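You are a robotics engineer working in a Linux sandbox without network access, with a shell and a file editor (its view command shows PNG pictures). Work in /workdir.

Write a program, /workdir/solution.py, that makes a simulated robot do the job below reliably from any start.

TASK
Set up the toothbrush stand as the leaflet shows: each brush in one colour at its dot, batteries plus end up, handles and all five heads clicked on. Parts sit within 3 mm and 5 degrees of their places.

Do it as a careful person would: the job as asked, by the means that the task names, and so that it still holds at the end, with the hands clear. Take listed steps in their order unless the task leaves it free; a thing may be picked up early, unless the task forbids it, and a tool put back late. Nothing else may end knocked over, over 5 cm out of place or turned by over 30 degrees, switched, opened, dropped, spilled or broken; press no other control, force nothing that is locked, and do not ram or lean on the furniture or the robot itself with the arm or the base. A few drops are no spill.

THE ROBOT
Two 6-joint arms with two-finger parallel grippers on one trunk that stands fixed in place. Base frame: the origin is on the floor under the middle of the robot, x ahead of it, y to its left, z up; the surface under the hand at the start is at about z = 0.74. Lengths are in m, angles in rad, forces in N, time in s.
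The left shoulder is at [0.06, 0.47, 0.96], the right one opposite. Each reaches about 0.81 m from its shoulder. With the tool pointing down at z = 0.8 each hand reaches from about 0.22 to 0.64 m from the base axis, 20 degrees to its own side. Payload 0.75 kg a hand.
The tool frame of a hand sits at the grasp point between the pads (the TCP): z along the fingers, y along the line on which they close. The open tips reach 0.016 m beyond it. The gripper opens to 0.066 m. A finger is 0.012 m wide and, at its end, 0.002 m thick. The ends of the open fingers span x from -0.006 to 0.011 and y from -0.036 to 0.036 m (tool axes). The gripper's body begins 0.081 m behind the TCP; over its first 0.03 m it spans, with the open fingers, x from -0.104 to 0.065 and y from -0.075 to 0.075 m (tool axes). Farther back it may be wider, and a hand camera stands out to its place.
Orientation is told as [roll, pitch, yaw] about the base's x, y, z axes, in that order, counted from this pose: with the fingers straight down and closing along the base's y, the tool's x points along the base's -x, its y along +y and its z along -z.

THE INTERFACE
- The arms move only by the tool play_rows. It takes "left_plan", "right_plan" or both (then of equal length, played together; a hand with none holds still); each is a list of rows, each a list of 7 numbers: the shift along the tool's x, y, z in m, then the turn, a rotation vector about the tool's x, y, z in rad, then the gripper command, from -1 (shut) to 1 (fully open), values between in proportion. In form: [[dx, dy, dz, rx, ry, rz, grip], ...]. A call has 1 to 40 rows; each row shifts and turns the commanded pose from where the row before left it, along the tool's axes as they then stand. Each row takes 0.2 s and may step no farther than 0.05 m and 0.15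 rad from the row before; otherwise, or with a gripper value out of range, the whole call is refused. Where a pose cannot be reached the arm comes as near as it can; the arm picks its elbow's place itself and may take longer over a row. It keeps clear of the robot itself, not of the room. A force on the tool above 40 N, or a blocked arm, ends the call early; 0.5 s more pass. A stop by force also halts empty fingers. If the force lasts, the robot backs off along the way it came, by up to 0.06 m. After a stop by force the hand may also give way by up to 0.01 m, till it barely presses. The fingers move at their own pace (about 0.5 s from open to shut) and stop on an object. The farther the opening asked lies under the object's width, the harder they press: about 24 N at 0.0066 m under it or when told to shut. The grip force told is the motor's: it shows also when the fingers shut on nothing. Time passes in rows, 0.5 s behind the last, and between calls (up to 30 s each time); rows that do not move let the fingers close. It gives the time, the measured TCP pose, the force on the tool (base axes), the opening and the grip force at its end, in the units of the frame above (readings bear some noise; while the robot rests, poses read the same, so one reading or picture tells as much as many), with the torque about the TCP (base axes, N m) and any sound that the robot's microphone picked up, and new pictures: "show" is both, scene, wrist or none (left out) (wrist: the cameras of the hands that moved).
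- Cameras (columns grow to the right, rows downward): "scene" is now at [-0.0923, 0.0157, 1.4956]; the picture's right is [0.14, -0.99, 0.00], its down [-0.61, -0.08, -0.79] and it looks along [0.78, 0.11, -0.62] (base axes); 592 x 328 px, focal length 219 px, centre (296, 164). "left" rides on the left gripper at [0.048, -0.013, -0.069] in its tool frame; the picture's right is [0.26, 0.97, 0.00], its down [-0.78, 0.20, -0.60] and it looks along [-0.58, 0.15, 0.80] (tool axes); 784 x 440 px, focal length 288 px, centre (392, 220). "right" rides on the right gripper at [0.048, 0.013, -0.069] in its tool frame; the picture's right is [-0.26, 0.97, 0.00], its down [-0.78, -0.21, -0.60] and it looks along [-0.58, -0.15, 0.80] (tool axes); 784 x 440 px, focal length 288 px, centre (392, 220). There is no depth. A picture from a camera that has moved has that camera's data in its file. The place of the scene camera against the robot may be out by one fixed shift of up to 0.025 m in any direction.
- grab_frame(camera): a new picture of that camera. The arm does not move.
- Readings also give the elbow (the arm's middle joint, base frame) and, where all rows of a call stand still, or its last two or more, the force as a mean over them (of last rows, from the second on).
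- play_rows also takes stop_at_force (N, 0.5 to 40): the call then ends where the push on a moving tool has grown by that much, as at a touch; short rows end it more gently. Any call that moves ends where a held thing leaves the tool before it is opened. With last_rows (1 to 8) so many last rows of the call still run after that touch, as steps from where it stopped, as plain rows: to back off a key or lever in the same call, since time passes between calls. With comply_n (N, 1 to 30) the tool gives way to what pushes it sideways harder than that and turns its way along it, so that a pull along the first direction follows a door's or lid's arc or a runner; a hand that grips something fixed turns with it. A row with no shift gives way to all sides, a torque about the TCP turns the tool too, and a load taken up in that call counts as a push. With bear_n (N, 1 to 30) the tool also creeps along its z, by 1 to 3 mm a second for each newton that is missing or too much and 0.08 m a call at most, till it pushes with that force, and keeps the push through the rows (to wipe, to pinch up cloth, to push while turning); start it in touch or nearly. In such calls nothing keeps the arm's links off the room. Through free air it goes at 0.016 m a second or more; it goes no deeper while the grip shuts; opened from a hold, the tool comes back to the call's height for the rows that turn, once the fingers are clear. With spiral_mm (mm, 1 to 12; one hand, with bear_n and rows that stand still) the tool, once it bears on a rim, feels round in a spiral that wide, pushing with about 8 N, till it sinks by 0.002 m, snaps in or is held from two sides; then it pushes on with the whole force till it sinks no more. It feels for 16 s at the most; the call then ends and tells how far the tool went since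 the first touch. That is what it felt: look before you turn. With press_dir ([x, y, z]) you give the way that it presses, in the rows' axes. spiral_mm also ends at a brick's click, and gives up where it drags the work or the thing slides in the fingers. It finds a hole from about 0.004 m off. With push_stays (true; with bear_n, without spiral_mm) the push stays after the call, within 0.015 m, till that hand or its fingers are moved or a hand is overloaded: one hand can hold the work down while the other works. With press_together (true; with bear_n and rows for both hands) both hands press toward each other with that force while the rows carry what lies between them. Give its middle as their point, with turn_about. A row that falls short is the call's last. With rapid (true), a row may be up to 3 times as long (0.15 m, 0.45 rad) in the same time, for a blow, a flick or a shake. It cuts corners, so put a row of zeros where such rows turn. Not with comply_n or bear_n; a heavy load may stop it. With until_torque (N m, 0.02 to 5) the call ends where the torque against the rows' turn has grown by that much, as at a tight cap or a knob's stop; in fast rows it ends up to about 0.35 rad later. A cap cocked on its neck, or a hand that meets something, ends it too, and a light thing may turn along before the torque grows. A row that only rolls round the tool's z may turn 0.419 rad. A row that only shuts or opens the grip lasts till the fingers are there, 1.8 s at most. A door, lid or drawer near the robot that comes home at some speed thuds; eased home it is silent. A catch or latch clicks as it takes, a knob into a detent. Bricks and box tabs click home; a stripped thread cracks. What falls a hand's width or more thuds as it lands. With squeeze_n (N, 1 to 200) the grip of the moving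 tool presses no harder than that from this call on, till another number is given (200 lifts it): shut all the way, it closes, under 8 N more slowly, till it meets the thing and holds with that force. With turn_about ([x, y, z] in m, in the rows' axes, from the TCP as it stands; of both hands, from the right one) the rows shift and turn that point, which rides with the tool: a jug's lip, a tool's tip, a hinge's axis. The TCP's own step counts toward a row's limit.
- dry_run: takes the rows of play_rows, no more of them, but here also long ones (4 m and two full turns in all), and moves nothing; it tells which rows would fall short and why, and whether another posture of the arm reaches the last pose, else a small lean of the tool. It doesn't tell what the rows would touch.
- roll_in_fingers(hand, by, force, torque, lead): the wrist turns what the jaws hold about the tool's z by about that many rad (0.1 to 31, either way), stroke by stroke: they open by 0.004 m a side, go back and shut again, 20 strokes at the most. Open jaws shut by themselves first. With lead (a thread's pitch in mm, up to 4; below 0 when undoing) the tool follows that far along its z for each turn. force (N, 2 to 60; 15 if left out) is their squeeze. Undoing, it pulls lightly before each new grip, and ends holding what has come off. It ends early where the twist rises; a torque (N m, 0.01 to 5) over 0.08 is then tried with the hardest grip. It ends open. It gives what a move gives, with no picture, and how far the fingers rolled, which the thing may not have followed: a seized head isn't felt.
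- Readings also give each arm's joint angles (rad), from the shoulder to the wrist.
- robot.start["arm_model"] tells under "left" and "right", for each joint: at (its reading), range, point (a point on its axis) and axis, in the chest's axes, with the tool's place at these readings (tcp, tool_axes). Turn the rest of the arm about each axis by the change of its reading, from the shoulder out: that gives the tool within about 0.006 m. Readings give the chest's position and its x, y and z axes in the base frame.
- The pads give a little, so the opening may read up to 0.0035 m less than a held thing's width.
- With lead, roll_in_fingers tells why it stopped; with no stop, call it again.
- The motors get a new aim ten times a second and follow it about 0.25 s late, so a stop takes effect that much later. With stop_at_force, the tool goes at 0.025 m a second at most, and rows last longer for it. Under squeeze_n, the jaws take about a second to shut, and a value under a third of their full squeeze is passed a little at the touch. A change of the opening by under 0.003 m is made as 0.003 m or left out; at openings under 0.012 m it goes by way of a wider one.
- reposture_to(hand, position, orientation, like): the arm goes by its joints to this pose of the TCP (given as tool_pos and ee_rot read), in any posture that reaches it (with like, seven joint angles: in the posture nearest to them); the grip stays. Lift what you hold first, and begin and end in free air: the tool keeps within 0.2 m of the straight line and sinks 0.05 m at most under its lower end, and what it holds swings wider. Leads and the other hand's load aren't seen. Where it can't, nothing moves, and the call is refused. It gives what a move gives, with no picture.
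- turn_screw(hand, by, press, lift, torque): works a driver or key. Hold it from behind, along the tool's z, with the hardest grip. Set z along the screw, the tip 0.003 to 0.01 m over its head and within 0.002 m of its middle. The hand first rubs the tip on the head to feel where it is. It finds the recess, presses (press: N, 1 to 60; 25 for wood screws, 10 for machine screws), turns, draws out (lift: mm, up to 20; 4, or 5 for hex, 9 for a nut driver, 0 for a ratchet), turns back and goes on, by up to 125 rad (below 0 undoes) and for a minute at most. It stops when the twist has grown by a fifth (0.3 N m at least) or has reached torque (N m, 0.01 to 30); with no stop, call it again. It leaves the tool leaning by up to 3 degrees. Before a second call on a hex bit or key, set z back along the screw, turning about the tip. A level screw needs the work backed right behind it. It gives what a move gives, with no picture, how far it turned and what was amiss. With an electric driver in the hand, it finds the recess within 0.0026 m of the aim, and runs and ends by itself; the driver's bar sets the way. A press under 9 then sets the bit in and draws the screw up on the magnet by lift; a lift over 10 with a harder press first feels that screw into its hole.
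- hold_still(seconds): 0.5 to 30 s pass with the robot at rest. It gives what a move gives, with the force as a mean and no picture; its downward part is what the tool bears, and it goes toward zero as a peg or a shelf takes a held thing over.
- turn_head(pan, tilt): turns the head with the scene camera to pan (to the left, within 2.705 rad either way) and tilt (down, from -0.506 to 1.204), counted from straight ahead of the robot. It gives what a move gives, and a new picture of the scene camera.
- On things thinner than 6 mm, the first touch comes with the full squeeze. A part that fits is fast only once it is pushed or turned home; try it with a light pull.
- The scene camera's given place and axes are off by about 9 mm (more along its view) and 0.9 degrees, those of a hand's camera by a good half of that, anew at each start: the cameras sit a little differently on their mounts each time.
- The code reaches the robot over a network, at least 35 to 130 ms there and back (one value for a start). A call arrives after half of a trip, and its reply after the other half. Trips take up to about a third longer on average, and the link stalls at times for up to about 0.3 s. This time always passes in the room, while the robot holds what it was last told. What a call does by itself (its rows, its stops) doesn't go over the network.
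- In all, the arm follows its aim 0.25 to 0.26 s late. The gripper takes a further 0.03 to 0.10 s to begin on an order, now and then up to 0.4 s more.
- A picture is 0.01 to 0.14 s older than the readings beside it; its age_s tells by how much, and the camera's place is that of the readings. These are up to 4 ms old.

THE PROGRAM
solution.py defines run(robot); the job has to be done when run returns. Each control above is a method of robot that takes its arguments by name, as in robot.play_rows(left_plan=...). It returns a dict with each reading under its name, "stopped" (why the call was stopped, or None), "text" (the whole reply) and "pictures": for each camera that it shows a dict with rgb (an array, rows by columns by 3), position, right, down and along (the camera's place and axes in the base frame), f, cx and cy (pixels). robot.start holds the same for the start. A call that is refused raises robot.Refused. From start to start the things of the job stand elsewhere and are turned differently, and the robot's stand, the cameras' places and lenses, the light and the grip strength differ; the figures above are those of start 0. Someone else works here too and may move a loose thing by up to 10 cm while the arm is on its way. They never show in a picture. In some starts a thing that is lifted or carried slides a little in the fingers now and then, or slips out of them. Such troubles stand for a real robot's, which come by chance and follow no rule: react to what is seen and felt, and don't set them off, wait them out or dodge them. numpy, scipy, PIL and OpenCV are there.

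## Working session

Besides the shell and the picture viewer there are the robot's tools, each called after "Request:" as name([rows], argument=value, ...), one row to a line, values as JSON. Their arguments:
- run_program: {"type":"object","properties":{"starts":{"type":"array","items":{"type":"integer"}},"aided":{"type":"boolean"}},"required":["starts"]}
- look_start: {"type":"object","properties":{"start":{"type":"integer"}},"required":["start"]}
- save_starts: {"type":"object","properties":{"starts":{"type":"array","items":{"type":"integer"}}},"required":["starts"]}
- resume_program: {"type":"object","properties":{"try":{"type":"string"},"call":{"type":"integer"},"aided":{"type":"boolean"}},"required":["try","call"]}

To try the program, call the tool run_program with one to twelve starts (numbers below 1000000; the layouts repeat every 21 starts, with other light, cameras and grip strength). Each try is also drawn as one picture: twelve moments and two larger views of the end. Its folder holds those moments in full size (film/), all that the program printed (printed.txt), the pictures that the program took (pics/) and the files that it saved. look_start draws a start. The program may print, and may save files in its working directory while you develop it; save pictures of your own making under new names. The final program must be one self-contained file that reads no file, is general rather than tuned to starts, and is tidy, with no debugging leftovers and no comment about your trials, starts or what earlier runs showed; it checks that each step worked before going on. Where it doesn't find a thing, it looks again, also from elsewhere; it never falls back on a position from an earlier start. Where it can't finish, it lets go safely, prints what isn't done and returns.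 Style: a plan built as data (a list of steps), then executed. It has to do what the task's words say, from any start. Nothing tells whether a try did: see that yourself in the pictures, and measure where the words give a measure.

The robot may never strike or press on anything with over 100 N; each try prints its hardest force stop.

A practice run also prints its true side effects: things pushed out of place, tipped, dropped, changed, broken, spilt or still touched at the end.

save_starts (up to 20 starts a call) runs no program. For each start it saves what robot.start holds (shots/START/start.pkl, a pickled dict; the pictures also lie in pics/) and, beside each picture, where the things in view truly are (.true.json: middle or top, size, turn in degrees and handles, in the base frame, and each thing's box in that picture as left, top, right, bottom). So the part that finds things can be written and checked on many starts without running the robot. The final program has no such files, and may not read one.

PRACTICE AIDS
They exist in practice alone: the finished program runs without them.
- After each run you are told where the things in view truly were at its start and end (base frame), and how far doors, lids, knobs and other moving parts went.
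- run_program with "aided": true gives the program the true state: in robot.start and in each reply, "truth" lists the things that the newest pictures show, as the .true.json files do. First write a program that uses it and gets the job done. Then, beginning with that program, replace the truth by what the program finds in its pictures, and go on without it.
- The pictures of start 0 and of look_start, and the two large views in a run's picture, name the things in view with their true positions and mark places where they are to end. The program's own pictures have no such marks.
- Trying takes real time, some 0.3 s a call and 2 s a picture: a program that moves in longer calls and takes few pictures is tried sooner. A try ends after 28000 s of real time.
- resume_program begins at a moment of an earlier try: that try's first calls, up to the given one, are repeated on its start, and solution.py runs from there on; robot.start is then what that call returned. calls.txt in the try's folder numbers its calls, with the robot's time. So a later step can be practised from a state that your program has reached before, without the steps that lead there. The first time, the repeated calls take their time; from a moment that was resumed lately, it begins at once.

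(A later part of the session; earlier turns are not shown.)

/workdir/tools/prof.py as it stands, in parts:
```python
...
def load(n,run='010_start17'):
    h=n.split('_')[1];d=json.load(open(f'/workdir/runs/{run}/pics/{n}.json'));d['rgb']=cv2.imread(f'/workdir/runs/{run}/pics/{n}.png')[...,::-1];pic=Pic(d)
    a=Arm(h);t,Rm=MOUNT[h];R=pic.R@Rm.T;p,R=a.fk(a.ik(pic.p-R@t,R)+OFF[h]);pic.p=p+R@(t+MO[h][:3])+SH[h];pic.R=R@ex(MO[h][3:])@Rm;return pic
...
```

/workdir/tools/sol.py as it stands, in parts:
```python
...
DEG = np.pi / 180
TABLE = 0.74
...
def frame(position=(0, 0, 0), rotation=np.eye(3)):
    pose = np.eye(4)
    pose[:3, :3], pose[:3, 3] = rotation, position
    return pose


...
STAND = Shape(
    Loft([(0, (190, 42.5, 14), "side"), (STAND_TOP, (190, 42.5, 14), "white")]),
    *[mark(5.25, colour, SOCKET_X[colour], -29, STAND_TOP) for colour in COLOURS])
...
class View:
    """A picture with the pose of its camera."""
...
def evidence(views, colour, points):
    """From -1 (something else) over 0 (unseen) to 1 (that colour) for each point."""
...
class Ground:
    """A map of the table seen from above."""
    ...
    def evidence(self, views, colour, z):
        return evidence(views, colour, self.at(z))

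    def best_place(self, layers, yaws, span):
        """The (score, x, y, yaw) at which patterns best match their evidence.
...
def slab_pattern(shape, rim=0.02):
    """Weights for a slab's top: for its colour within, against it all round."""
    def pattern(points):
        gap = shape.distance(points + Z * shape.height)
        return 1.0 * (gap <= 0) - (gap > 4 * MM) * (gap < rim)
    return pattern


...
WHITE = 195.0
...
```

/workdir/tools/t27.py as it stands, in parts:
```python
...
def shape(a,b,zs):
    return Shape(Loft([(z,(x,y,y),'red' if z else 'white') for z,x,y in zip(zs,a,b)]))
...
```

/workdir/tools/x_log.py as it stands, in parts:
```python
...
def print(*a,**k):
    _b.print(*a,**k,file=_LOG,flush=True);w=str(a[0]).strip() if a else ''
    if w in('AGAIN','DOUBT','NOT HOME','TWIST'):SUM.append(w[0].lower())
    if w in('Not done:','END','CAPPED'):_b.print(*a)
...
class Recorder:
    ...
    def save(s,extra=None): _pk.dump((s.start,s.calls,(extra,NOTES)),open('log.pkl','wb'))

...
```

Request:
run_program(starts=[100,102,103,114,117,108,110,118,120,121,123,124])

```text
start 100: the program ran to its end; ended at 2561 s after 1352 calls; force stops 0; side effects: none; picture: runs/032_start100/film.png
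truly, at the start (base frame, m): toothbrush stand middle [0.505, -0.038, 0.759], turned 180.0 degrees; blue battery case middle [0.637, 0.065, 0.762], turned -81.0 degrees; battery middle [0.384, 0.053, 0.765], turned 12.0 degrees; blue marker ring middle [0.508, -0.321, 0.764], turned 97.0 degrees; pink battery case middle [0.552, 0.497, 0.762], turned -110.0 degrees; battery middle [0.733, 0.31, 0.765], turned 115.0 degrees; pink marker ring middle [0.494, -0.21, 0.764], turned 97.0 degrees; green battery case middle [0.434, 0.157, 0.762], turned -105.0 degrees; battery middle [0.43, 0.508, 0.765], turned 161.0 degrees; green marker ring middle [0.501, -0.265, 0.764], turned 97.0 degrees; dust hood middle [0.709, -0.253, 0.782], turned -140.0 degrees; rinsing cup middle [0.657, -0.133, 0.781], turned -172.0 degrees; toothpaste tube middle [0.6, -0.417, 0.801], turned 93.0 degrees; blue brush handle middle [0.524, 0.301, 0.8], turned -98.0 degrees; pink brush handle middle [0.541, 0.412, 0.8], turned -98.0 degrees; green brush handle middle [0.533, 0.356, 0.8], turned -98.0 degrees
truly, at the end (base frame, m): toothbrush stand middle [0.405, -0.049, 0.759], turned -155.0 degrees; pink battery case middle [0.446, -0.03, 0.772], turned 154.0 degrees; green battery case middle [0.396, -0.053, 0.772], turned 98.0 degrees; green marker ring middle [0.396, -0.053, 0.872], turned 126.0 degrees; dust hood middle [0.34, -0.079, 0.804], turned 25.0 degrees; rinsing cup middle [0.272, -0.111, 0.801], turned -97.0 degrees; toothpaste tube middle [0.548, 0.017, 0.817], turned -154.0 degrees; blue brush handle middle [0.496, -0.007, 0.84], turned -155.0 degrees; pink brush handle middle [0.446, -0.03, 0.84], turned -152.0 degrees; green brush handle middle [0.396, -0.053, 0.84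], turned -155.0 degrees; brush head middle [0.495, -0.006, 0.912], turned -155.0 degrees; brush head middle [0.396, -0.052, 0.912], turned -155.0 degrees; brush head middle [0.445, -0.028, 0.912], turned -155.0 degrees; handle board middle [0.475, 0.365, 0.749], turned -98.0 degrees
END call 1352 t2561 cpu243  7t 15a 18a

start 102: the program ran to its end; ended at 2641 s after 1349 calls; force stops 0; side effects: none; picture: runs/032_start102/film.png
truly, at the start (base frame, m): toothbrush stand middle [0.456, 0.002, 0.759], turned 38.0 degrees; blue battery case middle [0.505, 0.439, 0.762], turned 20.0 degrees; battery middle [0.664, 0.114, 0.765], turned 105.0 degrees; blue marker ring middle [0.388, -0.369, 0.764], turned 95.0 degrees; battery middle [0.644, 0.398, 0.765], turned -78.0 degrees; pink marker ring middle [0.378, -0.258, 0.764], turned 95.0 degrees; green battery case middle [0.624, 0.192, 0.762], turned 157.0 degrees; battery middle [0.7, 0.268, 0.765], turned 127.0 degrees; green marker ring middle [0.383, -0.314, 0.764], turned 95.0 degrees; dust hood middle [0.515, -0.401, 0.782], turned 164.0 degrees; rinsing cup middle [0.64, -0.474, 0.781], turned -97.0 degrees; toothpaste tube middle [0.604, -0.333, 0.801], turned 117.0 degrees; blue brush handle middle [0.547, 0.254, 0.8], turned -70.0 degrees; pink brush handle middle [0.509, 0.359, 0.8], turned -70.0 degrees; green brush handle middle [0.528, 0.306, 0.8], turned -70.0 degrees; brush head middle [0.43, -0.229, 0.788], turned -85.0 degrees
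truly, at the end (base frame, m): toothbrush stand middle [0.354, -0.083, 0.759], turned 49.0 degrees; blue battery case middle [0.29, -0.159, 0.772], turned 60.0 degrees; pink battery case middle [0.326, -0.117, 0.772], turned 8.0 degrees; green battery case middle [0.361, -0.075, 0.772], turned 73.0 degrees; dust hood middle [0.4, -0.028, 0.804], turned 50.0 degrees; rinsing cup middle [0.449, 0.028, 0.801], turned -43.0 degrees; toothpaste tube middle [0.253, -0.203, 0.817], turned 49.0 degrees; blue brush handle middle [0.29, -0.159, 0.84], turned 48.0 degrees; pink brush handle middle [0.326, -0.117, 0.84], turned 49.0 degrees; green brush handle middle [0.361, -0.075, 0.84], turned 48.0 degrees; brush head middle [0.291, -0.16, 0.912], turned 50.0 degrees; brush head middle [0.362, -0.076, 0.912], turned 50.0 degrees; brush head middle [0.327, -0.118, 0.912], turned 50.0 degrees; peg board middle [0.408, -0.313, 0.752], turned -84.0 degrees; handle board middle [0.468, 0.287, 0.749], turned -69.0 degrees
END call 1349 t2641 cpu241 <left hand was stopped: stopped in row 27> 0aaa 1aaa 4a 5a 16a 18a

start 103: the program ran to its end; ended at 1949 s after 1069 calls; force stops 0; side effects: none; picture: runs/032_start103/film.png
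truly, at the start (base frame, m): toothbrush stand middle [0.483, 0.109, 0.759], turned -89.0 degrees; blue battery case middle [0.57, 0.561, 0.762], turned 130.0 degrees; battery middle [0.381, 0.229, 0.765], turned 78.0 degrees; blue marker ring middle [0.554, -0.257, 0.764], turned 74.0 degrees; pink battery case middle [0.634, 0.267, 0.762], turned -18.0 degrees; battery middle [0.639, 0.133, 0.765], turned -30.0 degrees; pink marker ring middle [0.585, -0.15, 0.764], turned 74.0 degrees; green battery case middle [0.418, 0.379, 0.762], turned 0.0 degrees; battery middle [0.651, 0.472, 0.765], turned -157.0 degrees; green marker ring middle [0.57, -0.203, 0.764], turned 74.0 degrees; dust hood middle [0.433, -0.421, 0.782], turned -157.0 degrees; rinsing cup middle [0.327, -0.339, 0.781], turned 0.0 degrees; toothpaste tube middle [0.325, 0.091, 0.801], turned -107.0 degrees; blue brush handle middle [0.594, 0.363, 0.8], turned -90.0 degrees; pink brush handle middle [0.593, 0.475, 0.8], turned -90.0 degrees; green brush handle middle [0.594, 0.419, 0.8], turned -90.0 degrees
truly, at the end (base frame, m): toothbrush stand middle [0.405, -0.007, 0.759], turned -104.0 degrees; pink battery case middle [0.417, 0.037, 0.772], turned -125.0 degrees; pink marker ring middle [0.417, 0.038, 0.872], turned 96.0 degrees; green battery case middle [0.403, -0.016, 0.772], turned -118.0 degrees; green marker ring middle [0.402, -0.016, 0.872], turned 82.0 degrees; dust hood middle [0.388, -0.076, 0.804], turned 75.0 degrees; rinsing cup middle [0.369, -0.147, 0.801], turned -105.0 degrees; toothpaste tube middle [0.444, 0.146, 0.817], turned -102.0 degrees; blue brush handle middle [0.43, 0.09, 0.84], turned -105.0 degrees; pink brush handle middle [0.416, 0.037, 0.84], turned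 -104.0 degrees; green brush handle middle [0.403, -0.016, 0.84], turned -104.0 degrees; brush head middle [0.401, -0.016, 0.912], turned -104.0 degrees; brush head middle [0.415, 0.038, 0.912], turned -104.0 degrees; brush head middle [0.429, 0.091, 0.912], turned -105.0 degrees; handle board middle [0.535, 0.419, 0.749], turned -90.0 degrees
END call 1069 t1949 cpu170  2<green case is not where it was> 17a 18d

start 114: the program ran to its end; ended at 2220 s after 1179 calls; force stops 0; side effects: none; picture: runs/032_start114/film.png
truly, at the start (base frame, m): toothbrush stand middle [0.449, 0.207, 0.759], turned -146.0 degrees; blue battery case middle [0.67, 0.622, 0.762], turned -133.0 degrees; battery middle [0.428, 0.695, 0.765], turned -136.0 degrees; blue marker ring middle [0.521, -0.194, 0.764], turned 96.0 degrees; pink battery case middle [0.649, 0.416, 0.762], turned -50.0 degrees; battery middle [0.689, 0.477, 0.765], turned 155.0 degrees; pink marker ring middle [0.51, -0.083, 0.764], turned 96.0 degrees; green battery case middle [0.395, 0.45, 0.762], turned -46.0 degrees; battery middle [0.666, 0.207, 0.765], turned -161.0 degrees; green marker ring middle [0.515, -0.138, 0.764], turned 96.0 degrees; dust hood middle [0.314, -0.118, 0.782], turned 109.0 degrees; rinsing cup middle [0.699, -0.059, 0.781], turned -164.0 degrees; toothpaste tube middle [0.437, -0.014, 0.801], turned 99.0 degrees; blue brush handle middle [0.587, 0.472, 0.8], turned -88.0 degrees; pink brush handle middle [0.583, 0.584, 0.8], turned -88.0 degrees; green brush handle middle [0.585, 0.528, 0.8], turned -88.0 degrees
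truly, at the end (base frame, m): toothbrush stand middle [0.363, 0.012, 0.759], turned -138.0 degrees; pink battery case middle [0.396, 0.043, 0.772], turned -168.0 degrees; green battery case middle [0.356, 0.006, 0.772], turned 159.0 degrees; green marker ring middle [0.355, 0.006, 0.872], turned 42.0 degrees; dust hood middle [0.309, -0.036, 0.804], turned 43.0 degrees; rinsing cup middle [0.255, -0.087, 0.801], turned -92.0 degrees; toothpaste tube middle [0.478, 0.119, 0.817], turned -137.0 degrees; blue brush handle middle [0.436, 0.08, 0.84], turned -137.0 degrees; pink brush handle middle [0.396, 0.043, 0.84], turned -137.0 degrees; green brush handle middle [0.356, 0.006, 0.84], turned -137.0 degrees; brush head middle [0.355, 0.007, 0.912], turned -138.0 degrees; brush head middle [0.395, 0.044, 0.912], turned -137.0 degrees; brush head middle [0.435, 0.081, 0.912], turned -137.0 degrees; handle board middle [0.527, 0.525, 0.749], turned -88.0 degrees
END call 1179 t2220 cpu189 <left hand was stopped: stopped in row 21> 10a

start 117: the program ran to its end; ended at 566 s after 400 calls; force stops 0; side effects: none; picture: runs/032_start117/film.png
truly, at the start (base frame, m): toothbrush stand middle [0.489, -0.046, 0.759], turned 176.0 degrees; blue battery case middle [0.555, 0.276, 0.762], turned 172.0 degrees; battery middle [0.281, 0.088, 0.765], turned -14.0 degrees; blue marker ring middle [0.384, -0.367, 0.764], turned 68.0 degrees; pink battery case middle [0.381, 0.144, 0.762], turned -53.0 degrees; battery middle [0.662, 0.141, 0.765], turned 179.0 degrees; pink marker ring middle [0.427, -0.264, 0.764], turned 68.0 degrees; green battery case middle [0.662, 0.293, 0.762], turned 162.0 degrees; battery middle [0.393, 0.239,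 0.765], turned 76.0 degrees; green marker ring middle [0.406, -0.315, 0.764], turned 68.0 degrees; dust hood middle [0.584, -0.396, 0.782], turned 72.0 degrees; rinsing cup middle [0.792, -0.273, 0.781], turned 51.0 degrees; toothpaste tube middle [0.695, -0.167, 0.801], turned -176.0 degrees; blue brush handle middle [0.598, 0.324, 0.8], turned -85.0 degrees; pink brush handle middle [0.588, 0.436, 0.8], turned -85.0 degrees; green brush handle middle [0.593, 0.38, 0.8], turned -85.0 degrees
truly, at the end (base frame, m): toothbrush stand middle [0.489, -0.046, 0.759], turned 176.0 degrees; blue battery case middle [0.555, 0.276, 0.762], turned 172.0 degrees; battery middle [0.281, 0.088, 0.765], turned -14.0 degrees; blue marker ring middle [0.384, -0.367, 0.764], turned 68.0 degrees; pink battery case middle [0.381, 0.144, 0.762], turned -53.0 degrees; battery middle [0.662, 0.141, 0.765], turned 179.0 degrees; pink marker ring middle [0.427, -0.264, 0.764], turned 68.0 degrees; green battery case middle [0.662, 0.293, 0.762], turned 162.0 degrees; battery middle [0.393, 0.239, 0.765], turned 76.0 degrees; green marker ring middle [0.406, -0.315, 0.764], turned 68.0 degrees; dust hood middle [0.584, -0.396, 0.782], turned 72.0 degrees; rinsing cup middle [0.792, -0.273, 0.781], turned 51.0 degrees; toothpaste tube middle [0.695, -0.167, 0.801], turned -176.0 degrees; blue brush handle middle [0.598, 0.324, 0.8], turned -85.0 degrees; pink brush handle middle [0.588, 0.436, 0.8], turned -85.0 degrees; green brush handle middle [0.593, 0.38, 0.8], turned -85.0 degrees
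Not done: the rest of the job: the stand was not found
END call 400 t566 cpu59 <stand was not found><stand was not found><stand was not found><stand was not found><stand was not found><stand was not found>

start 108: the program ran to its end; ended at 2619 s after 1419 calls; force stops 0; side effects: none; picture: runs/032_start108/film.png
truly, at the start (base frame, m): toothbrush stand middle [0.466, -0.113, 0.759], turned -147.0 degrees; blue battery case middle [0.343, 0.251, 0.762], turned 175.0 degrees; battery middle [0.664, 0.139, 0.765], turned -43.0 degrees; blue marker ring middle [0.55, -0.527, 0.764], turned 122.0 degrees; pink battery case middle [0.472, 0.4, 0.753], turned -7.0 degrees; battery middle [0.755, 0.246, 0.765], turned -49.0 degrees; pink marker ring middle [0.491, -0.432, 0.764], turned 122.0 degrees; green battery case middle [0.57, 0.091, 0.762], turned -51.0 degrees; battery middle [0.684, -0.202, 0.765], turned 8.0 degrees; green marker ring middle [0.521, -0.48, 0.764], turned 122.0 degrees; dust hood middle [0.764, -0.425, 0.782], turned 106.0 degrees; rinsing cup middle [0.331, -0.434, 0.781], turned -58.0 degrees; toothpaste tube middle [0.606, -0.299, 0.801], turned -19.0 degrees; blue brush handle middle [0.5, 0.207, 0.8], turned -94.0 degrees; pink brush handle middle [0.508, 0.319, 0.8], turned -94.0 degrees; green brush handle middle [0.504, 0.263, 0.8], turned -94.0 degrees
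truly, at the end (base frame, m): toothbrush stand middle [0.356, -0.051, 0.759], turned -142.0 degrees; blue battery case middle [0.435, 0.011, 0.772], turned -95.0 degrees; blue marker ring middle [0.434, 0.011, 0.872], turned -164.0 degrees; pink battery case middle [0.392, -0.023, 0.772], turned -126.0 degrees; pink marker ring middle [0.392, -0.022, 0.872], turned 74.0 degrees; green battery case middle [0.349, -0.056, 0.772], turned -123.0 degrees; green marker ring middle [0.349, -0.056, 0.872], turned 39.0 degrees; dust hood middle [0.798, -0.321, 0.762], turned 94.0 degrees; rinsing cup middle [0.241, -0.141, 0.801], turned 171.0 degrees; toothpaste tube middle [0.479, 0.046, 0.817], turned -144.0 degrees; blue brush handle middle [0.435, 0.011, 0.84], turned -142.0 degrees; pink brush handle middle [0.392, -0.023, 0.84], turned -141.0 degrees; green brush handle middle [0.349, -0.056, 0.84], turned -142.0 degrees; brush head middle [0.289, -0.082, 0.798], turned -142.0 degrees; brush head middle [0.308, -0.106, 0.798], turned -141.0 degrees; brush head middle [0.348, -0.055, 0.912], turned -142.0 degrees
Not done: hood at the hood socket: no way to bring the hood to its place
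END call 1419 t2619 cpu233  1a 5a 17<right hand was stopped: stopped in row 7><hood is not where it was><ay to bring the hood to its place> 18annnaaaaaaa<tube did not go in><tube is not where it was>at

start 110: the program ran to its end; ended at 2523 s after 1328 calls; force stops 0; side effects: none; picture: runs/032_start110/film.png
truly, at the start (base frame, m): toothbrush stand middle [0.561, -0.01, 0.759], turned -176.0 degrees; blue battery case middle [0.679, 0.233, 0.762], turned 114.0 degrees; battery middle [0.548, 0.556, 0.765], turned -41.0 degrees; pink battery case middle [0.453, 0.504, 0.762], turned -10.0 degrees; battery middle [0.558, 0.128, 0.765], turned -16.0 degrees; pink marker ring middle [0.482, -0.26, 0.764], turned 86.0 degrees; green battery case middle [0.431, 0.145, 0.762], turned 42.0 degrees; battery middle [0.541, 0.197, 0.765], turned -165.0 degrees; dust hood middle [0.651, -0.247, 0.782], turned -120.0 degrees; rinsing cup middle [0.507, -0.161, 0.781], turned -94.0 degrees; toothpaste tube middle [0.421, -0.134, 0.801], turned 151.0 degrees; blue brush handle middle [0.5, 0.286, 0.8], turned -75.0 degrees; pink brush handle middle [0.471, 0.394, 0.8], turned -75.0 degrees; green brush handle middle [0.485, 0.34, 0.8], turned -75.0 degrees; brush head middle [0.538, -0.241, 0.788], turned -94.0 degrees; brush head middle [0.535, -0.281, 0.788], turned -94.0 degrees
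truly, at the end (base frame, m): toothbrush stand middle [0.407, -0.051, 0.759], turned -155.0 degrees; blue marker ring middle [0.499, -0.009, 0.872], turned 46.0 degrees; pink battery case middle [0.449, -0.032, 0.772], turned 179.0 degrees; pink marker ring middle [0.448, -0.032, 0.872], turned 118.0 degrees; green battery case middle [0.399, -0.055, 0.772], turned -115.0 degrees; dust hood middle [0.342, -0.081, 0.804], turned 25.0 degrees; rinsing cup middle [0.275, -0.113, 0.801], turned 121.0 degrees; toothpaste tube middle [0.551, 0.015, 0.817], turned -155.0 degrees; blue brush handle middle [0.498, -0.009, 0.84], turned -154.0 degrees; pink brush handle middle [0.449, -0.032, 0.84], turned -154.0 degrees; green brush handle middle [0.399, -0.055, 0.84], turned -155.0 degrees; brush head middle [0.398, -0.054, 0.913], turned -155.0 degrees; brush head middle [0.448, -0.031, 0.912], turned -155.0 degrees; brush head middle [0.498, -0.007, 0.912], turned -156.0 degrees; handle board middle [0.429, 0.325, 0.749], turned -75.0 degrees; peg board middle [0.506, -0.317, 0.752], turned -95.0 degrees
END call 1328 t2523 cpu228  0a 1<pink case is not where it was> 3aaa 4a 5a

start 118: the program ran to its end; ended at 2257 s after 1180 calls; force stops 0; side effects: none; picture: runs/032_start118/film.png
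truly, at the start (base frame, m): toothbrush stand middle [0.522, 0.109, 0.759], turned -4.0 degrees; blue battery case middle [0.718, 0.239, 0.762], turned -1.0 degrees; battery middle [0.595, 0.25, 0.765], turned 149.0 degrees; blue marker ring middle [0.601, -0.22, 0.764], turned 120.0 degrees; pink battery case middle [0.666, 0.416, 0.762], turned -49.0 degrees; battery middle [0.621, 0.29, 0.765], turned -92.0 degrees; pink marker ring middle [0.546, -0.123, 0.764], turned 120.0 degrees; green battery case middle [0.419, 0.287, 0.762], turned 165.0 degrees; battery middle [0.301, 0.266, 0.765], turned 74.0 degrees; green marker ring middle [0.573, -0.172, 0.764], turned 120.0 degrees; dust hood middle [0.467, -0.419, 0.782], turned -17.0 degrees; rinsing cup middle [0.365, -0.101, 0.781], turned -29.0 degrees; toothpaste tube middle [0.436, -0.18, 0.801], turned 66.0 degrees; blue brush handle middle [0.589, 0.393, 0.8], turned -92.0 degrees; pink brush handle middle [0.592, 0.505, 0.8], turned -92.0 degrees; green brush handle middle [0.59, 0.449, 0.8], turned -92.0 degrees
truly, at the end (base frame, m): toothbrush stand middle [0.431, 0.054, 0.759], turned 15.0 degrees; dust hood middle [0.501, 0.073, 0.804], turned -165.0 degrees; rinsing cup middle [0.573, 0.093, 0.801], turned 23.0 degrees; toothpaste tube middle [0.28, 0.012, 0.817], turned 16.0 degrees; blue brush handle middle [0.335, 0.028, 0.84], turned 15.0 degrees; pink brush handle middle [0.388, 0.043, 0.84], turned 15.0 degrees; green brush handle middle [0.441, 0.056, 0.84], turned 16.0 degrees; brush head middle [0.335, 0.027, 0.912], turned 15.0 degrees; brush head middle [0.442, 0.055, 0.912], turned 15.0 degrees; brush head middle [0.389, 0.041, 0.912], turned 17.0 degrees; handle board middle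 [0.526, 0.451, 0.749], turned -92.0 degrees
END call 1180 t2257 cpu202 <left hand was stopped: stopped in row 40> 3a 5a 8<fingers did not get round the green hand>

start 120: the program ran to its end; ended at 2503 s after 1278 calls; force stops 0; side effects: none; picture: runs/032_start120/film.png
truly, at the start (base frame, m): toothbrush stand middle [0.41, 0.133, 0.759], turned 119.0 degrees; blue battery case middle [0.725, 0.258, 0.762], turned -78.0 degrees; battery middle [0.284, 0.363, 0.765], turned -84.0 degrees; blue marker ring middle [0.445, -0.277, 0.764], turned 127.0 degrees; pink battery case middle [0.689, 0.204, 0.762], turned 60.0 degrees; battery middle [0.591, 0.206, 0.765], turned -136.0 degrees; pink marker ring middle [0.378, -0.187, 0.764], turned 127.0 degrees; green battery case middle [0.589, 0.306, 0.762], turned 162.0 degrees; battery middle [0.639, 0.233, 0.765], turned -171.0 degrees; green marker ring middle [0.411, -0.232, 0.764], turned 127.0 degrees; dust hood middle [0.595, -0.303, 0.782], turned -141.0 degrees; rinsing cup middle [0.612, 0.141, 0.781], turned -3.0 degrees; toothpaste tube middle [0.617, -0.139, 0.801], turned -63.0 degrees; blue brush handle middle [0.633, 0.415, 0.8], turned -94.0 degrees; pink brush handle middle [0.642, 0.526, 0.8], turned -94.0 degrees; green brush handle middle [0.637, 0.471, 0.8], turned -94.0 degrees
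truly, at the end (base frame, m): toothbrush stand middle [0.431, 0.044, 0.759], turned 127.0 degrees; blue battery case middle [0.491, -0.035, 0.772], turned -96.0 degrees; pink battery case middle [0.458, 0.008, 0.772], turned 63.0 degrees; green marker ring middle [0.424, 0.052, 0.872], turned 57.0 degrees; dust hood middle [0.387, 0.102, 0.804], turned -52.0 degrees; rinsing cup middle [0.343, 0.16, 0.801], turned -104.0 degrees; toothpaste tube middle [0.525, -0.081, 0.817], turned 124.0 degrees; blue brush handle middle [0.491, -0.035, 0.84], turned 124.0 degrees; pink brush handle middle [0.458, 0.008, 0.84], turned 126.0 degrees; green brush handle middle [0.425, 0.052, 0.84], turned 128.0 degrees; brush head middle [0.492, -0.035, 0.912], turned 126.0 degrees; brush head middle [0.46, 0.009, 0.912], turned 127.0 degrees; brush head middle [0.426, 0.053, 0.912], turned 127.0 degrees; handle board middle [0.581, 0.475, 0.749], turned -95.0 degrees
END call 1278 t2503 cpu220  6t 16<fingers did not get round the head> 17a

start 121: the program ran to its end; ended at 2391 s after 1254 calls; force stops 0; side effects: none; picture: runs/032_start121/film.png
truly, at the start (base frame, m): toothbrush stand middle [0.505, -0.038, 0.759], turned 180.0 degrees; blue battery case middle [0.637, 0.065, 0.762], turned -81.0 degrees; battery middle [0.384, 0.053, 0.765], turned 12.0 degrees; blue marker ring middle [0.508, -0.321, 0.764], turned 97.0 degrees; pink battery case middle [0.552, 0.497, 0.762], turned -110.0 degrees; battery middle [0.733, 0.31, 0.765], turned 115.0 degrees; pink marker ring middle [0.494, -0.21, 0.764], turned 97.0 degrees; green battery case middle [0.434, 0.157, 0.762], turned -105.0 degrees; battery middle [0.43, 0.508, 0.765],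 turned 161.0 degrees; green marker ring middle [0.501, -0.265, 0.764], turned 97.0 degrees; dust hood middle [0.709, -0.253, 0.782], turned -140.0 degrees; rinsing cup middle [0.657, -0.133, 0.781], turned -172.0 degrees; toothpaste tube middle [0.6, -0.417, 0.801], turned 93.0 degrees; blue brush handle middle [0.524, 0.301, 0.8], turned -98.0 degrees; pink brush handle middle [0.541, 0.412, 0.8], turned -98.0 degrees; green brush handle middle [0.533, 0.356, 0.8], turned -98.0 degrees
truly, at the end (base frame, m): toothbrush stand middle [0.393, -0.023, 0.759], turned -154.0 degrees; pink battery case middle [0.434, -0.003, 0.772], turned 97.0 degrees; pink marker ring middle [0.434, -0.003, 0.872], turned 127.0 degrees; green battery case middle [0.385, -0.027, 0.772], turned 96.0 degrees; dust hood middle [0.328, -0.054, 0.804], turned 26.0 degrees; rinsing cup middle [0.262, -0.085, 0.801], turned -95.0 degrees; toothpaste tube middle [0.536, 0.045, 0.817], turned -154.0 degrees; blue brush handle middle [0.483, 0.02, 0.84], turned -156.0 degrees; pink brush handle middle [0.434, -0.003, 0.84], turned -154.0 degrees; green brush handle middle [0.385, -0.027, 0.84], turned -155.0 degrees; brush head middle [0.483, 0.022, 0.912], turned -154.0 degrees; brush head middle [0.384, -0.026, 0.912], turned -154.0 degrees; brush head middle [0.433, -0.002, 0.912], turned -154.0 degrees; handle board middle [0.473, 0.366, 0.749], turned -99.0 degrees
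END call 1254 t2391 cpu217  3a 9a

start 123: the program ran to its end; ended at 2034 s after 1084 calls; force stops 0; side effects: none; picture: runs/032_start123/film.png
truly, at the start (base frame, m): toothbrush stand middle [0.456, 0.002, 0.759], turned 38.0 degrees; blue battery case middle [0.505, 0.439, 0.762], turned 20.0 degrees; battery middle [0.664, 0.114, 0.765], turned 105.0 degrees; blue marker ring middle [0.388, -0.369, 0.764], turned 95.0 degrees; battery middle [0.644, 0.398, 0.765], turned -78.0 degrees; pink marker ring middle [0.378, -0.258, 0.764], turned 95.0 degrees; green battery case middle [0.624, 0.192, 0.762], turned 157.0 degrees; battery middle [0.7, 0.268, 0.765], turned 127.0 degrees; green marker ring middle [0.383, -0.314, 0.764], turned 95.0 degrees; dust hood middle [0.515, -0.401, 0.782], turned 164.0 degrees; rinsing cup middle [0.64, -0.474, 0.781], turned -97.0 degrees; toothpaste tube middle [0.604, -0.332, 0.801], turned 117.0 degrees; blue brush handle middle [0.547, 0.254, 0.8], turned -70.0 degrees; pink brush handle middle [0.509, 0.359, 0.8], turned -70.0 degrees; green brush handle middle [0.528, 0.307, 0.8], turned -70.0 degrees; brush head middle [0.431, -0.229, 0.788], turned -85.0 degrees
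truly, at the end (base frame, m): toothbrush stand middle [0.374, -0.077, 0.759], turned 40.0 degrees; blue battery case middle [0.297, -0.141, 0.772], turned 61.0 degrees; pink battery case middle [0.339, -0.106, 0.772], turned 15.0 degrees; green battery case middle [0.382, -0.07, 0.772], turned 99.0 degrees; dust hood middle [0.429, -0.031, 0.804], turned -140.0 degrees; rinsing cup middle [0.485, 0.017, 0.801], turned -70.0 degrees; toothpaste tube middle [0.253, -0.177, 0.817], turned 40.0 degrees; blue brush handle middle [0.297, -0.141, 0.84], turned 41.0 degrees; pink brush handle middle [0.339, -0.106, 0.84], turned 40.0 degrees; green brush handle middle [0.382, -0.07, 0.84], turned 38.0 degrees; brush head middle [0.298, -0.142, 0.912], turned 40.0 degrees; brush head middle [0.383, -0.071, 0.912], turned 40.0 degrees; brush head middle [0.34, -0.107, 0.912], turned 40.0 degrees; peg board middle [0.408, -0.313, 0.752], turned -84.0 degrees; handle board middle [0.472, 0.286, 0.749], turned -69.0 degrees
END call 1084 t2034 cpu176  7a 8t

start 124: the program ran to its end; ended at 1945 s after 1069 calls; force stops 0; side effects: none; picture: runs/032_start124/film.png
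truly, at the start (base frame, m): toothbrush stand middle [0.483, 0.11, 0.759], turned -89.0 degrees; blue battery case middle [0.57, 0.561, 0.762], turned 130.0 degrees; battery middle [0.381, 0.23, 0.765], turned 78.0 degrees; blue marker ring middle [0.554, -0.257, 0.764], turned 74.0 degrees; pink battery case middle [0.634, 0.267, 0.762], turned -18.0 degrees; battery middle [0.639, 0.134, 0.765], turned -29.0 degrees; pink marker ring middle [0.585, -0.149, 0.764], turned 74.0 degrees; green battery case middle [0.418, 0.379, 0.762], turned 0.0 degrees; battery middle [0.651, 0.472, 0.765], turned -157.0 degrees; dust hood middle [0.433, -0.42, 0.782], turned -157.0 degrees; rinsing cup middle [0.327, -0.339, 0.781], turned 0.0 degrees; toothpaste tube middle [0.325, 0.091, 0.801], turned -107.0 degrees; blue brush handle middle [0.594, 0.364, 0.8], turned -90.0 degrees; pink brush handle middle [0.593, 0.476, 0.8], turned -90.0 degrees; green brush handle middle [0.594, 0.42, 0.8], turned -90.0 degrees; brush head middle [0.644, -0.142, 0.788], turned -106.0 degrees
truly, at the end (base frame, m): toothbrush stand middle [0.406, -0.007, 0.759], turned -105.0 degrees; blue battery case middle [0.431, 0.091, 0.772], turned 26.0 degrees; blue marker ring middle [0.431, 0.091, 0.872], turned -168.0 degrees; pink marker ring middle [0.417, 0.037, 0.872], turned 76.0 degrees; green marker ring middle [0.404, -0.015, 0.872], turned 43.0 degrees; dust hood middle [0.387, -0.076, 0.804], turned 76.0 degrees; rinsing cup middle [0.37, -0.148, 0.801], turned -108.0 degrees; toothpaste tube middle [0.445, 0.146, 0.817], turned -103.0 degrees; blue brush handle middle [0.431, 0.091, 0.84], turned -104.0 degrees; pink brush handle middle [0.417, 0.037, 0.84], turned -101.0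 degrees; green brush handle middle [0.404, -0.016, 0.84], turned -103.0 degrees; brush head middle [0.402, -0.015, 0.912], turned -104.0 degrees; brush head middle [0.416, 0.038, 0.912], turned -105.0 degrees; brush head middle [0.43, 0.091, 0.912], turned -104.0 degrees; handle board middle [0.533, 0.42, 0.749], turned -90.0 degrees
END call 1069 t1945 cpu170  2a 4a 15a
```

```bash
cd /workdir; cat runs/032_start117/trace.txt | cut -c1-160 | head -40; ls runs/032_start117/pics | head -30; awk '/^MARK 17 /,/^MARK 18 /' runs/032_start108/trace.txt | cut -c1-200 | head -40
```

```text
TROUBLE Trouble('the stand was not found') 65
TROUBLE Trouble('the stand was not found') 132
TROUBLE Trouble('the stand was not found') 199
TROUBLE Trouble('the stand was not found') 266
TROUBLE Trouble('the stand was not found') 333
TROUBLE Trouble('the stand was not found') 400
Not done: the rest of the job: the stand was not found
END call 400 t566 cpu59 <stand was not found><stand was not found><stand was not found><stand was not found><stand was not found><stand was not found>
000_left.json
000_left.png
000_right.json
000_right.png
000_scene.json
000_scene.png
003_scene.json
003_scene.png
006_left.json
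006_left.png
010_left.json
010_left.png
014_left.json
014_left.png
017_left.json
017_left.png
021_left.json
021_left.png
025_left.json
025_left.png
028_left.json
028_left.png
032_left.json
032_left.png
036_left.json
036_left.png
039_left.json
039_left.png
046_right.json
046_right.png
MARK 17 968
STEP hood hood hood [('right', 2.6, 40, 40)] call 968 t1794 cpu160
  [973]pre hood m0.91/0.91 n91 [-1.3 -0.4 -0.6] [-0.   0.   0.4]
  [977]pre hood m0.62/0.62 n112 [-0.4 -0.4 -0.1] [-0.4  0.3  0.6]
 at [-0.21  0.02 -0.48]
 grip [ 0.4  0.6  0.3  2.3 -0.8 -2.2] 39.2 11.9
 lift [3.5, 0.0, -3.5] [ 0.07  0.82 -2.71]
  [981]held hood m0.62/0.62 n99 [-0.7 -0.9  1.5] [ 0.2 -0.6 -0.6]
TROUBLE Stopped('the right hand was stopped: stopped in row 7 (right hand): the held thing left the tool; the commanded pose is now the measured one') 983
TROUBLE Lost('the hood is not where it was') 985
TROUBLE DeadEnd('no way to bring the hood to its place') 992
MARK 18 992
```

View /workdir/runs/032_start117/film.png

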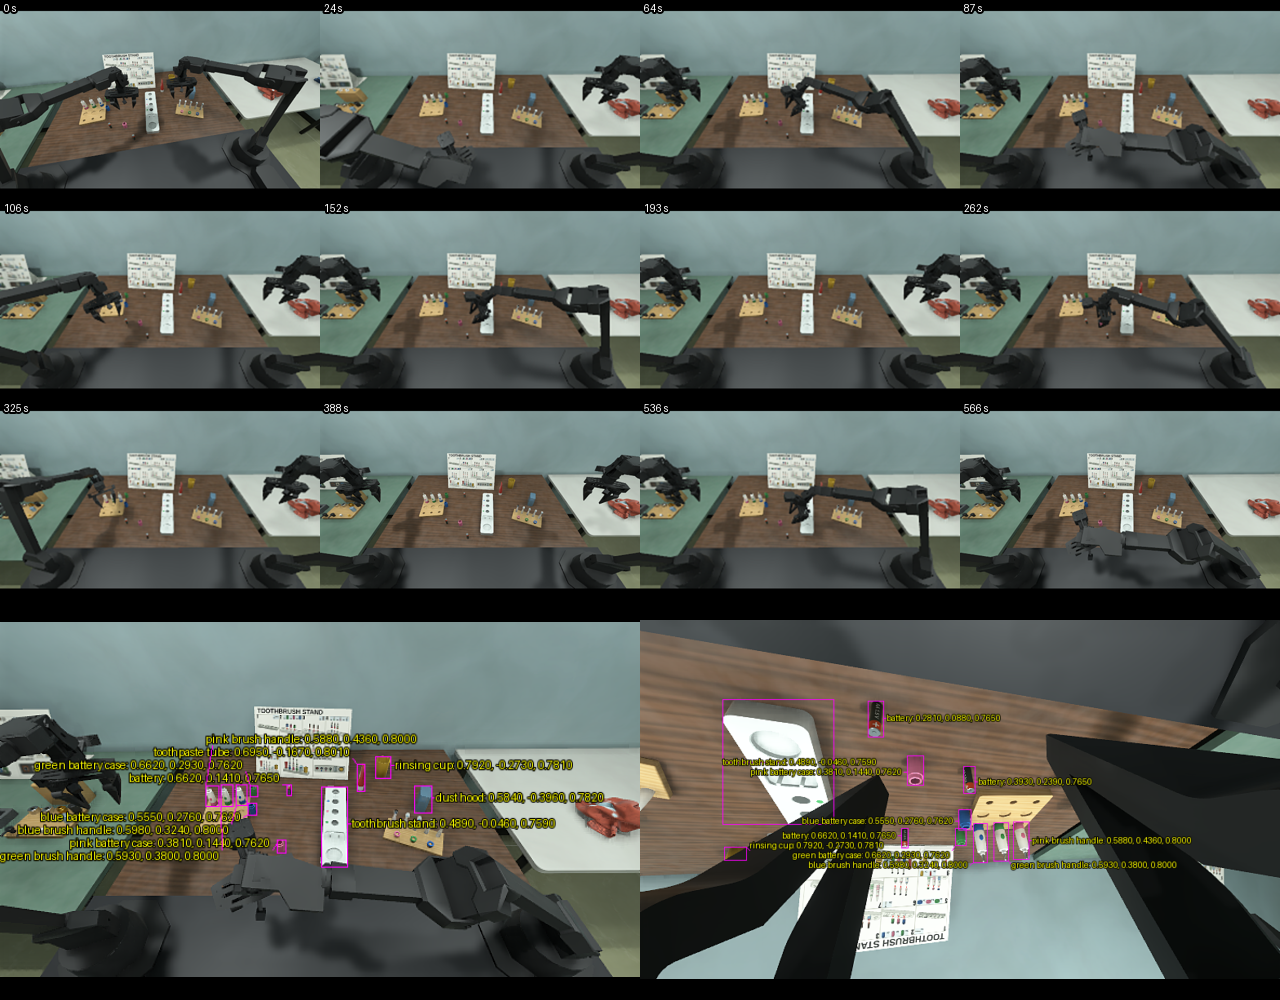

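```bash
cd /workdir/tools && cat dbg.py; cat > t40.py <<'E'
from dbg import *
import sys,json
from PIL import Image
d='/workdir/runs/032_start117/pics/'
j=json.load(open(d+'003_scene.json'));print(j)
rgb=np.array(Image.open(d+'003_scene.png').convert('RGB'))
picture=dict(j,rgb=rgb)
axes = np.array([picture["right"], picture["down"], picture["along"]]).T
view = View(picture, frame(picture["position"], Rotation.from_matrix(axes).as_matrix()), np.ones(3) * WHITE)
ground = Ground((0.1, 0.9), (-0.55, 0.6), 0.008)
white = ground.evidence([view], "white", TABLE + 0.02)
print(ground.best_place([(white, slab_pattern(STAND, 0.035))], np.arange(0, 180, 4) * DEG, 0.24))
a=cv2.resize(((white[::-1,::-1]+1)*127).astype(np.uint8),None,fx=5,fy=5,interpolation=0)
b=cv2.resize(rgb,None,fx=2,fy=2)
c=np.zeros((a.shape[0]+b.shape[0],b.shape[1],3),np.uint8);c[:b.shape[0]]=b;c[b.shape[0]:,:a.shape[1]]=a[...,None]
Image.fromarray(c).save('/workdir/view/a.png')
E
python t40.py
```

```text
from sol import *
import json,pickle,time,glob
np.set_printoptions(precision=2,suppress=True,linewidth=190)
MOUNT0={'left':frame([0.0478,-0.0128,-0.0697],turn([-0.5436,-0.4187,1.2645])),'right':frame([0.0478,0.0128,-0.0697],turn([-0.4485,-0.5825,1.7595]))}
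OFF={'left':np.array([13.93,7.22,1.53,-25.42,14.93,33.08])*1e-3,'right':np.array([30.83,-3.47,-2.36,-75.26,-20.06,29.41])*1e-3}
MO={'left':np.array([-2.41,-5.92,4.3,7.03,-4.31,1.94])*1e-3,'right':np.array([-0.03,-0.71,1.73,-1.4,-1.3,1.19])*1e-3}
SH={'left':np.array([2.08,-.99,2.4])*1e-3,'right':np.array([-.14,0,-4.87])*1e-3}
def told(d): return frame(d['position'],Rotation.from_matrix(np.array([d['right'],d['down'],d['along']]).T).as_matrix())
def load17(n,run='010_start17'):
    h=n.split('_')[1];d=json.load(open(f'/workdir/runs/{run}/pics/{n}.json'));d['rgb']=cv2.imread(f'/workdir/runs/{run}/pics/{n}.png')[...,::-1]
    a=Arm(h);T=shifted(a.tool(a.joints(told(d)@invert(MOUNT0[h]))+OFF[h]),SH[h]);v=View(d,T@nudged(MOUNT0[h],MO[h]),np.ones(3)*195);v.hide_fingers(T,.066);v.tool=T;return v
def draw(v,fits,sc=3,box=None,pad=20,flip=True,gain=190,size=None):
    im=np.clip((v.raw/v.white)[...,::-1]*gain*1.2,0,255).astype('u1');im[v.free==0]=im[v.free==0]//2+np.array([50,0,50],'u1')
    if not isinstance(fits,list):fits=[fits]
    O=[(f,o) for f in fits for o in f.outlines if o.view is v]
    if box is None:
        u=np.vstack([v.pixels(carry(f.pose,o.points)) for f,o in O]+[np.zeros((0,2))])
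        box=(0,0,im.shape[1],im.shape[0]) if not len(u) else (*np.maximum(u.min(0)-pad,0).astype(int),*np.minimum(u.max(0)+pad,im.shape[1::-1]).astype(int))
    x0,y0,x1,y1=box
    if size:sc=min(size[0]/(x1-x0),size[1]/(y1-y0))
    im=cv2.resize(im[y0:y1,x0:x1],None,fx=sc,fy=sc,interpolation=cv2.INTER_CUBIC)
    P=lambda u:tuple(np.round((u-[x0,y0]+.5)*sc-.5).astype(int))
    for f,o in O:
        u=v.pixels(carry(f.pose,o.points));e=o.misfit(f.pose)[0]
        for a,b,w,r in zip(u,o.found,o.weight,e):
            if w>.3:cv2.line(im,P(a),P(b),(0,255,255))
            cv2.circle(im,P(a),1,(0,255,0) if w>.3 and abs(r)<1.3 else (0,0,255),-1)
    return im[::-1,::-1].copy() if flip else im
def label(im,t,y=12):
    cv2.putText(im,t,(3,y),0,.42,(0,0,0),3);cv2.putText(im,t,(3,y),0,.42,(255,255,255),1);return im
def sheet(ims,out='a',W=1600):
    rows=[[]]
    for i in ims:
        if sum(j.shape[1] for j in rows[-1])+i.shape[1]>W and rows[-1]:rows.append([])
        rows[-1].append(i)
    R=[]
    for r in rows:
        H=max(i.shape[0] for i in r);R.append(np.hstack([cv2.copyMakeBorder(i,0,H-i.shape[0],0,0,0) for i in r]))
    W=max(r.shape[1] for r in R);cv2.imwrite(f'/workdir/view/{out}.png',np.vstack([cv2.copyMakeBorder(r,0,0,0,W-r.shape[1],0) for r in R]))
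class Lazy(dict):
    def __init__(s,d,f):super().__init__(d);s.f=f
    def __missing__(s,k):
        if k!='rgb':raise KeyError(k)
        return cv2.imread(s.f)[...,::-1].copy()
class Replay:
    Refused=KeyError
    def __init__(s,run):
        s.start,s.calls,s.extra=pickle.load(open(glob.glob(f'/workdir/runs/{run}/log.pkl')[0],'rb'));s.shots=[];last=s.start;s.truth={}
        F=iter(sorted(glob.glob(f'/workdir/runs/{run}/pics/*.png'),key=lambda f:int(f.split('/')[-1].split('_')[0]))[3:])
        for i,(n,k,r) in enumerate(s.calls):
            for c,p in (r.get('pictures') or {}).items():
                if 'rgb' not in p:r['pictures'][c]=Lazy(p,next(F))
        for i,(n,k,r) in enumerate(s.calls):
            if n=='grab_frame':s.shots.append((k['camera'],last,r,i))
            else:last=r
        for r in[s.start]+[c[2] for c in s.calls]:
            for t in r.get('truth') or []:s.truth[(t['name'],tuple(t['centre']))]=t
    def grab_frame(s,camera):return s.cur
    def turn_head(s,**k):return [c[2] for c in s.calls if c[0]=='turn_head'][0]
    def view(s,w,i):
        c,last,r,_=s.shots[i];h=w.hands[c=='right'];h.reply=last;s.cur=r;return h.look()
def recal(r,n=20):
    w=Workplace(r);e=Eyes(w);e.first_glance();it=iter(range(999));lf=w.look_from
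    w.look_from=lambda h,t:r.view(w,next(it));e.calibration.telling=lambda h,tools,p,c:tools[:sum(s[0]==h.side for s in r.shots[:n])]
    V=e.calibrate();return w,e,V
def report(w,r,first=True):
    out=[];T=list(r.truth.values());st=[t for t in T if 'stand' in t['name']][0];off=w.stand.pose[:2,3]-st['centre'][:2]
    for p in w.parts:
        if p.pose is None:out.append('MISSING '+p.name);continue
        c=[t for t in T if (p.kind in t['name'] and (p.colour not in COLOURS or p.colour in t['name']) and 'board' not in t['name'] and (p.kind!='battery' or t['name']=='battery'))]
        if not c:continue
        t=min(c,key=lambda t:length(p.middle-t['centre']));d=(p.middle-t['centre']-np.r_[off,0])*1e3;dy=0 if p.kind in ROUND else wrap(yaw_of(p.pose)/DEG-t['yaw'],180 if p.kind=='hood' else 360)
        if (length(d)>7 or abs(dy)>5 or p.upright!=(t['tilt']<10)) and not(p.kind=='head' and len(c)<5 and length(d)>30):out.append(f"{p.name} {d.round()} yaw{dy:.0f} up{p.upright}")
    return out
def cached(run,n=24):
    import os
    f=f'/tmp/cal_{run}.pkl';r=Replay(run)
    if not os.path.exists(f):
        w,e,V=recal(r,n);pickle.dump((e.calibration.errors,e.calibration.places,[h.white for h in w.hands],w.leaflet.pose),open(f,'wb'))
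    er,pl,wh,lf=pickle.load(open(f,'rb'));w=Workplace(r);e=Eyes(w);e.calibration.errors=er;e.calibration.places=pl;w.stand.pose=e.calibration.place;w.leaflet.pose=lf
    for h,x,a in zip(w.hands,er,wh):h.arm.offsets=x[:6].copy();h.mount=nudged(CAMERA_MOUNT[h.side],x[6:]);h.white=a
    return r,w,e,[r.view(w,i) for i in range(len(r.shots))]
def hsb(rgb):
    red,green,blue=np.moveaxis(rgb,-1,0);total=red+green+blue+0.08
    warm,yellow=(red-(green+blue)/2)/total,0.866*(green-blue)/total
    return np.stack([(np.degrees(np.arctan2(yellow,warm))+80)%360-80,np.hypot(warm,yellow),rgb.max(-1)],-1)
def truething(w,t):
    n=t['name'];k=[p for p in w.parts if p.kind in n and (p.colour not in COLOURS or p.colour in n) and (p.kind!='battery' or n=='battery')]
    if not k or 'board' in n:return None
    p=k[0];R=level(0,0,0,t['yaw']*DEG);return p.at(shifted(R,np.array(t['centre'])-carry(R,p.shape.middle)))
class Stub:
    Refused=KeyError
    def __init__(s,n):s.start=pickle.load(open(f'/workdir/shots/{n}/start.pkl','rb'))
def truths(s):
    T={}
    for c in['scene','left','right']:
        for t in json.load(open(f'/workdir/shots/{s}/pics/000_{c}.true.json'))['things']:T[(t['name'],tuple(t['centre']))]=t
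    return list(T.values())
def world(s):
    w=Workplace(Stub(s));T=truths(s);L=lambda t,z=TABLE:level(*t['centre'][:2],z,t['yaw']*DEG)
    w.stand.pose=L([t for t in T if 'stand' in t['name']][0]);w.leaflet.pose=level(.75,w.stand.pose[1,3]*.5,TABLE,-np.pi/2)
    for t in T:
        x=truething(w,t)
        if x and x.kind!='head':
            p=[p for p in w.parts if p.name==x.name and p.pose is None][0];p.pose=x.pose
            if t['tilt']>45:
                q=resting_poses(p,True)[2];p.pose=shifted(q,np.r_[t['centre'][:2],TABLE]-carry(q,p.shape.middle)*[1,1,0])
    def mid(k):
        P=[p.pose for p in w.parts if p.kind==k and p.pose is not None];return np.mean([p[:3,3] for p in P],0),yaw_of(P[0]),len(P)
    c,y,n=mid('handle');w.handle_board.pose=level(*c[:2],TABLE,y)@level(0,-.058,0)
    c,y,n2=mid('ring');w.peg_board.pose=level(*c[:2],TABLE,y+np.pi)@level(0,.028,0)
    for h,peg in zip([p for p in w.parts if p.kind=='head'],HEAD_PEGS):h.pose=w.peg_board.pose@peg
    return w
def topview(w,S=290,txt=''):
    im=np.full((int(.75*S),int(1.35*S),3),255,'u1');px=lambda p:np.c_[(.75-p[:,1])*S,(.9-p[:,0])*S].astype(np.int32)
    for y in(.47,-.47):cv2.circle(im,tuple(px(np.array([[.06,y]]))[0].tolist()),int(.6*S),(200,200,200),1)
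    C=dict(pink=(200,100,255),green=(0,160,0),blue=(255,0,0),yellow=(0,200,230),red=(0,0,255),clear=(255,200,100),wood=(150,210,230),white=(170,170,170))
    for t in w.things():
        cv2.fillConvexPoly(im,cv2.convexHull(px(carry(t.pose,t.shape.skin))),C[t.colour])
        if t.kind=='stand':
            for k,x in SOCKET_X.items():cv2.circle(im,tuple(px(carry(t.pose,np.array([[x*MM,-.015,0]])))[0].tolist()),3,C.get(k,(0,0,0)),-1)
    cv2.rectangle(im,(0,0),im.shape[1::-1],(0,0,0),1);return label(im,txt)
def describe(m):
    z=m.grasp[:3,2];T=m.goal@m.grasp
    return f"{m.hand.side[0].upper()}{np.degrees(np.arccos(-z[2]))*(1 if m.grasp[2,0]<.01 else -1):.0f}@{np.degrees(np.arctan2(-T[0,1],T[1,1])):.0f}w{m.width*1e3:.0f}={m.cost:.1f}"
def noted(run,only=None):
    r=Replay(run);K={p.name:p for p in kit()};K.update({t.name:t for t in Workplace(r).fixtures});out={}
    for tag,name,i,pose,tool,op,white,fp in r.extra[1]:
        if only is not None and i not in only:continue
        if i not in out:
            v=View(list(r.calls[i][2]['pictures'].values())[0],pose,white);v.tool=tool;v.opening=op;v.hide_fingers(tool,op);v.reply=r.calls[i][2];out[i]=(v,[])
        out[i][1].append((tag,K[name].at(fp)))
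    return r,out
def refit(v,L,reach=3):return [fit(t,[v],doubt(1e-3,1e-3),reach,[u for _,u in L]) for _,t in L]
{'position': [-0.0999, -0.0001, 1.481], 'right': [-0.0015, -1.0, 0.0], 'down': [-0.7158, 0.0011, -0.6983], 'along': [0.6983, -0.0011, -0.7158], 'f': 226.5, 'cx': 296.0, 'cy': 164.0, 'age_s': 0.042}
(np.float32(0.15322384), np.float64(0.24400000000000013), np.float64(0.21800000000000064), np.float64(1.53588974175501))
```

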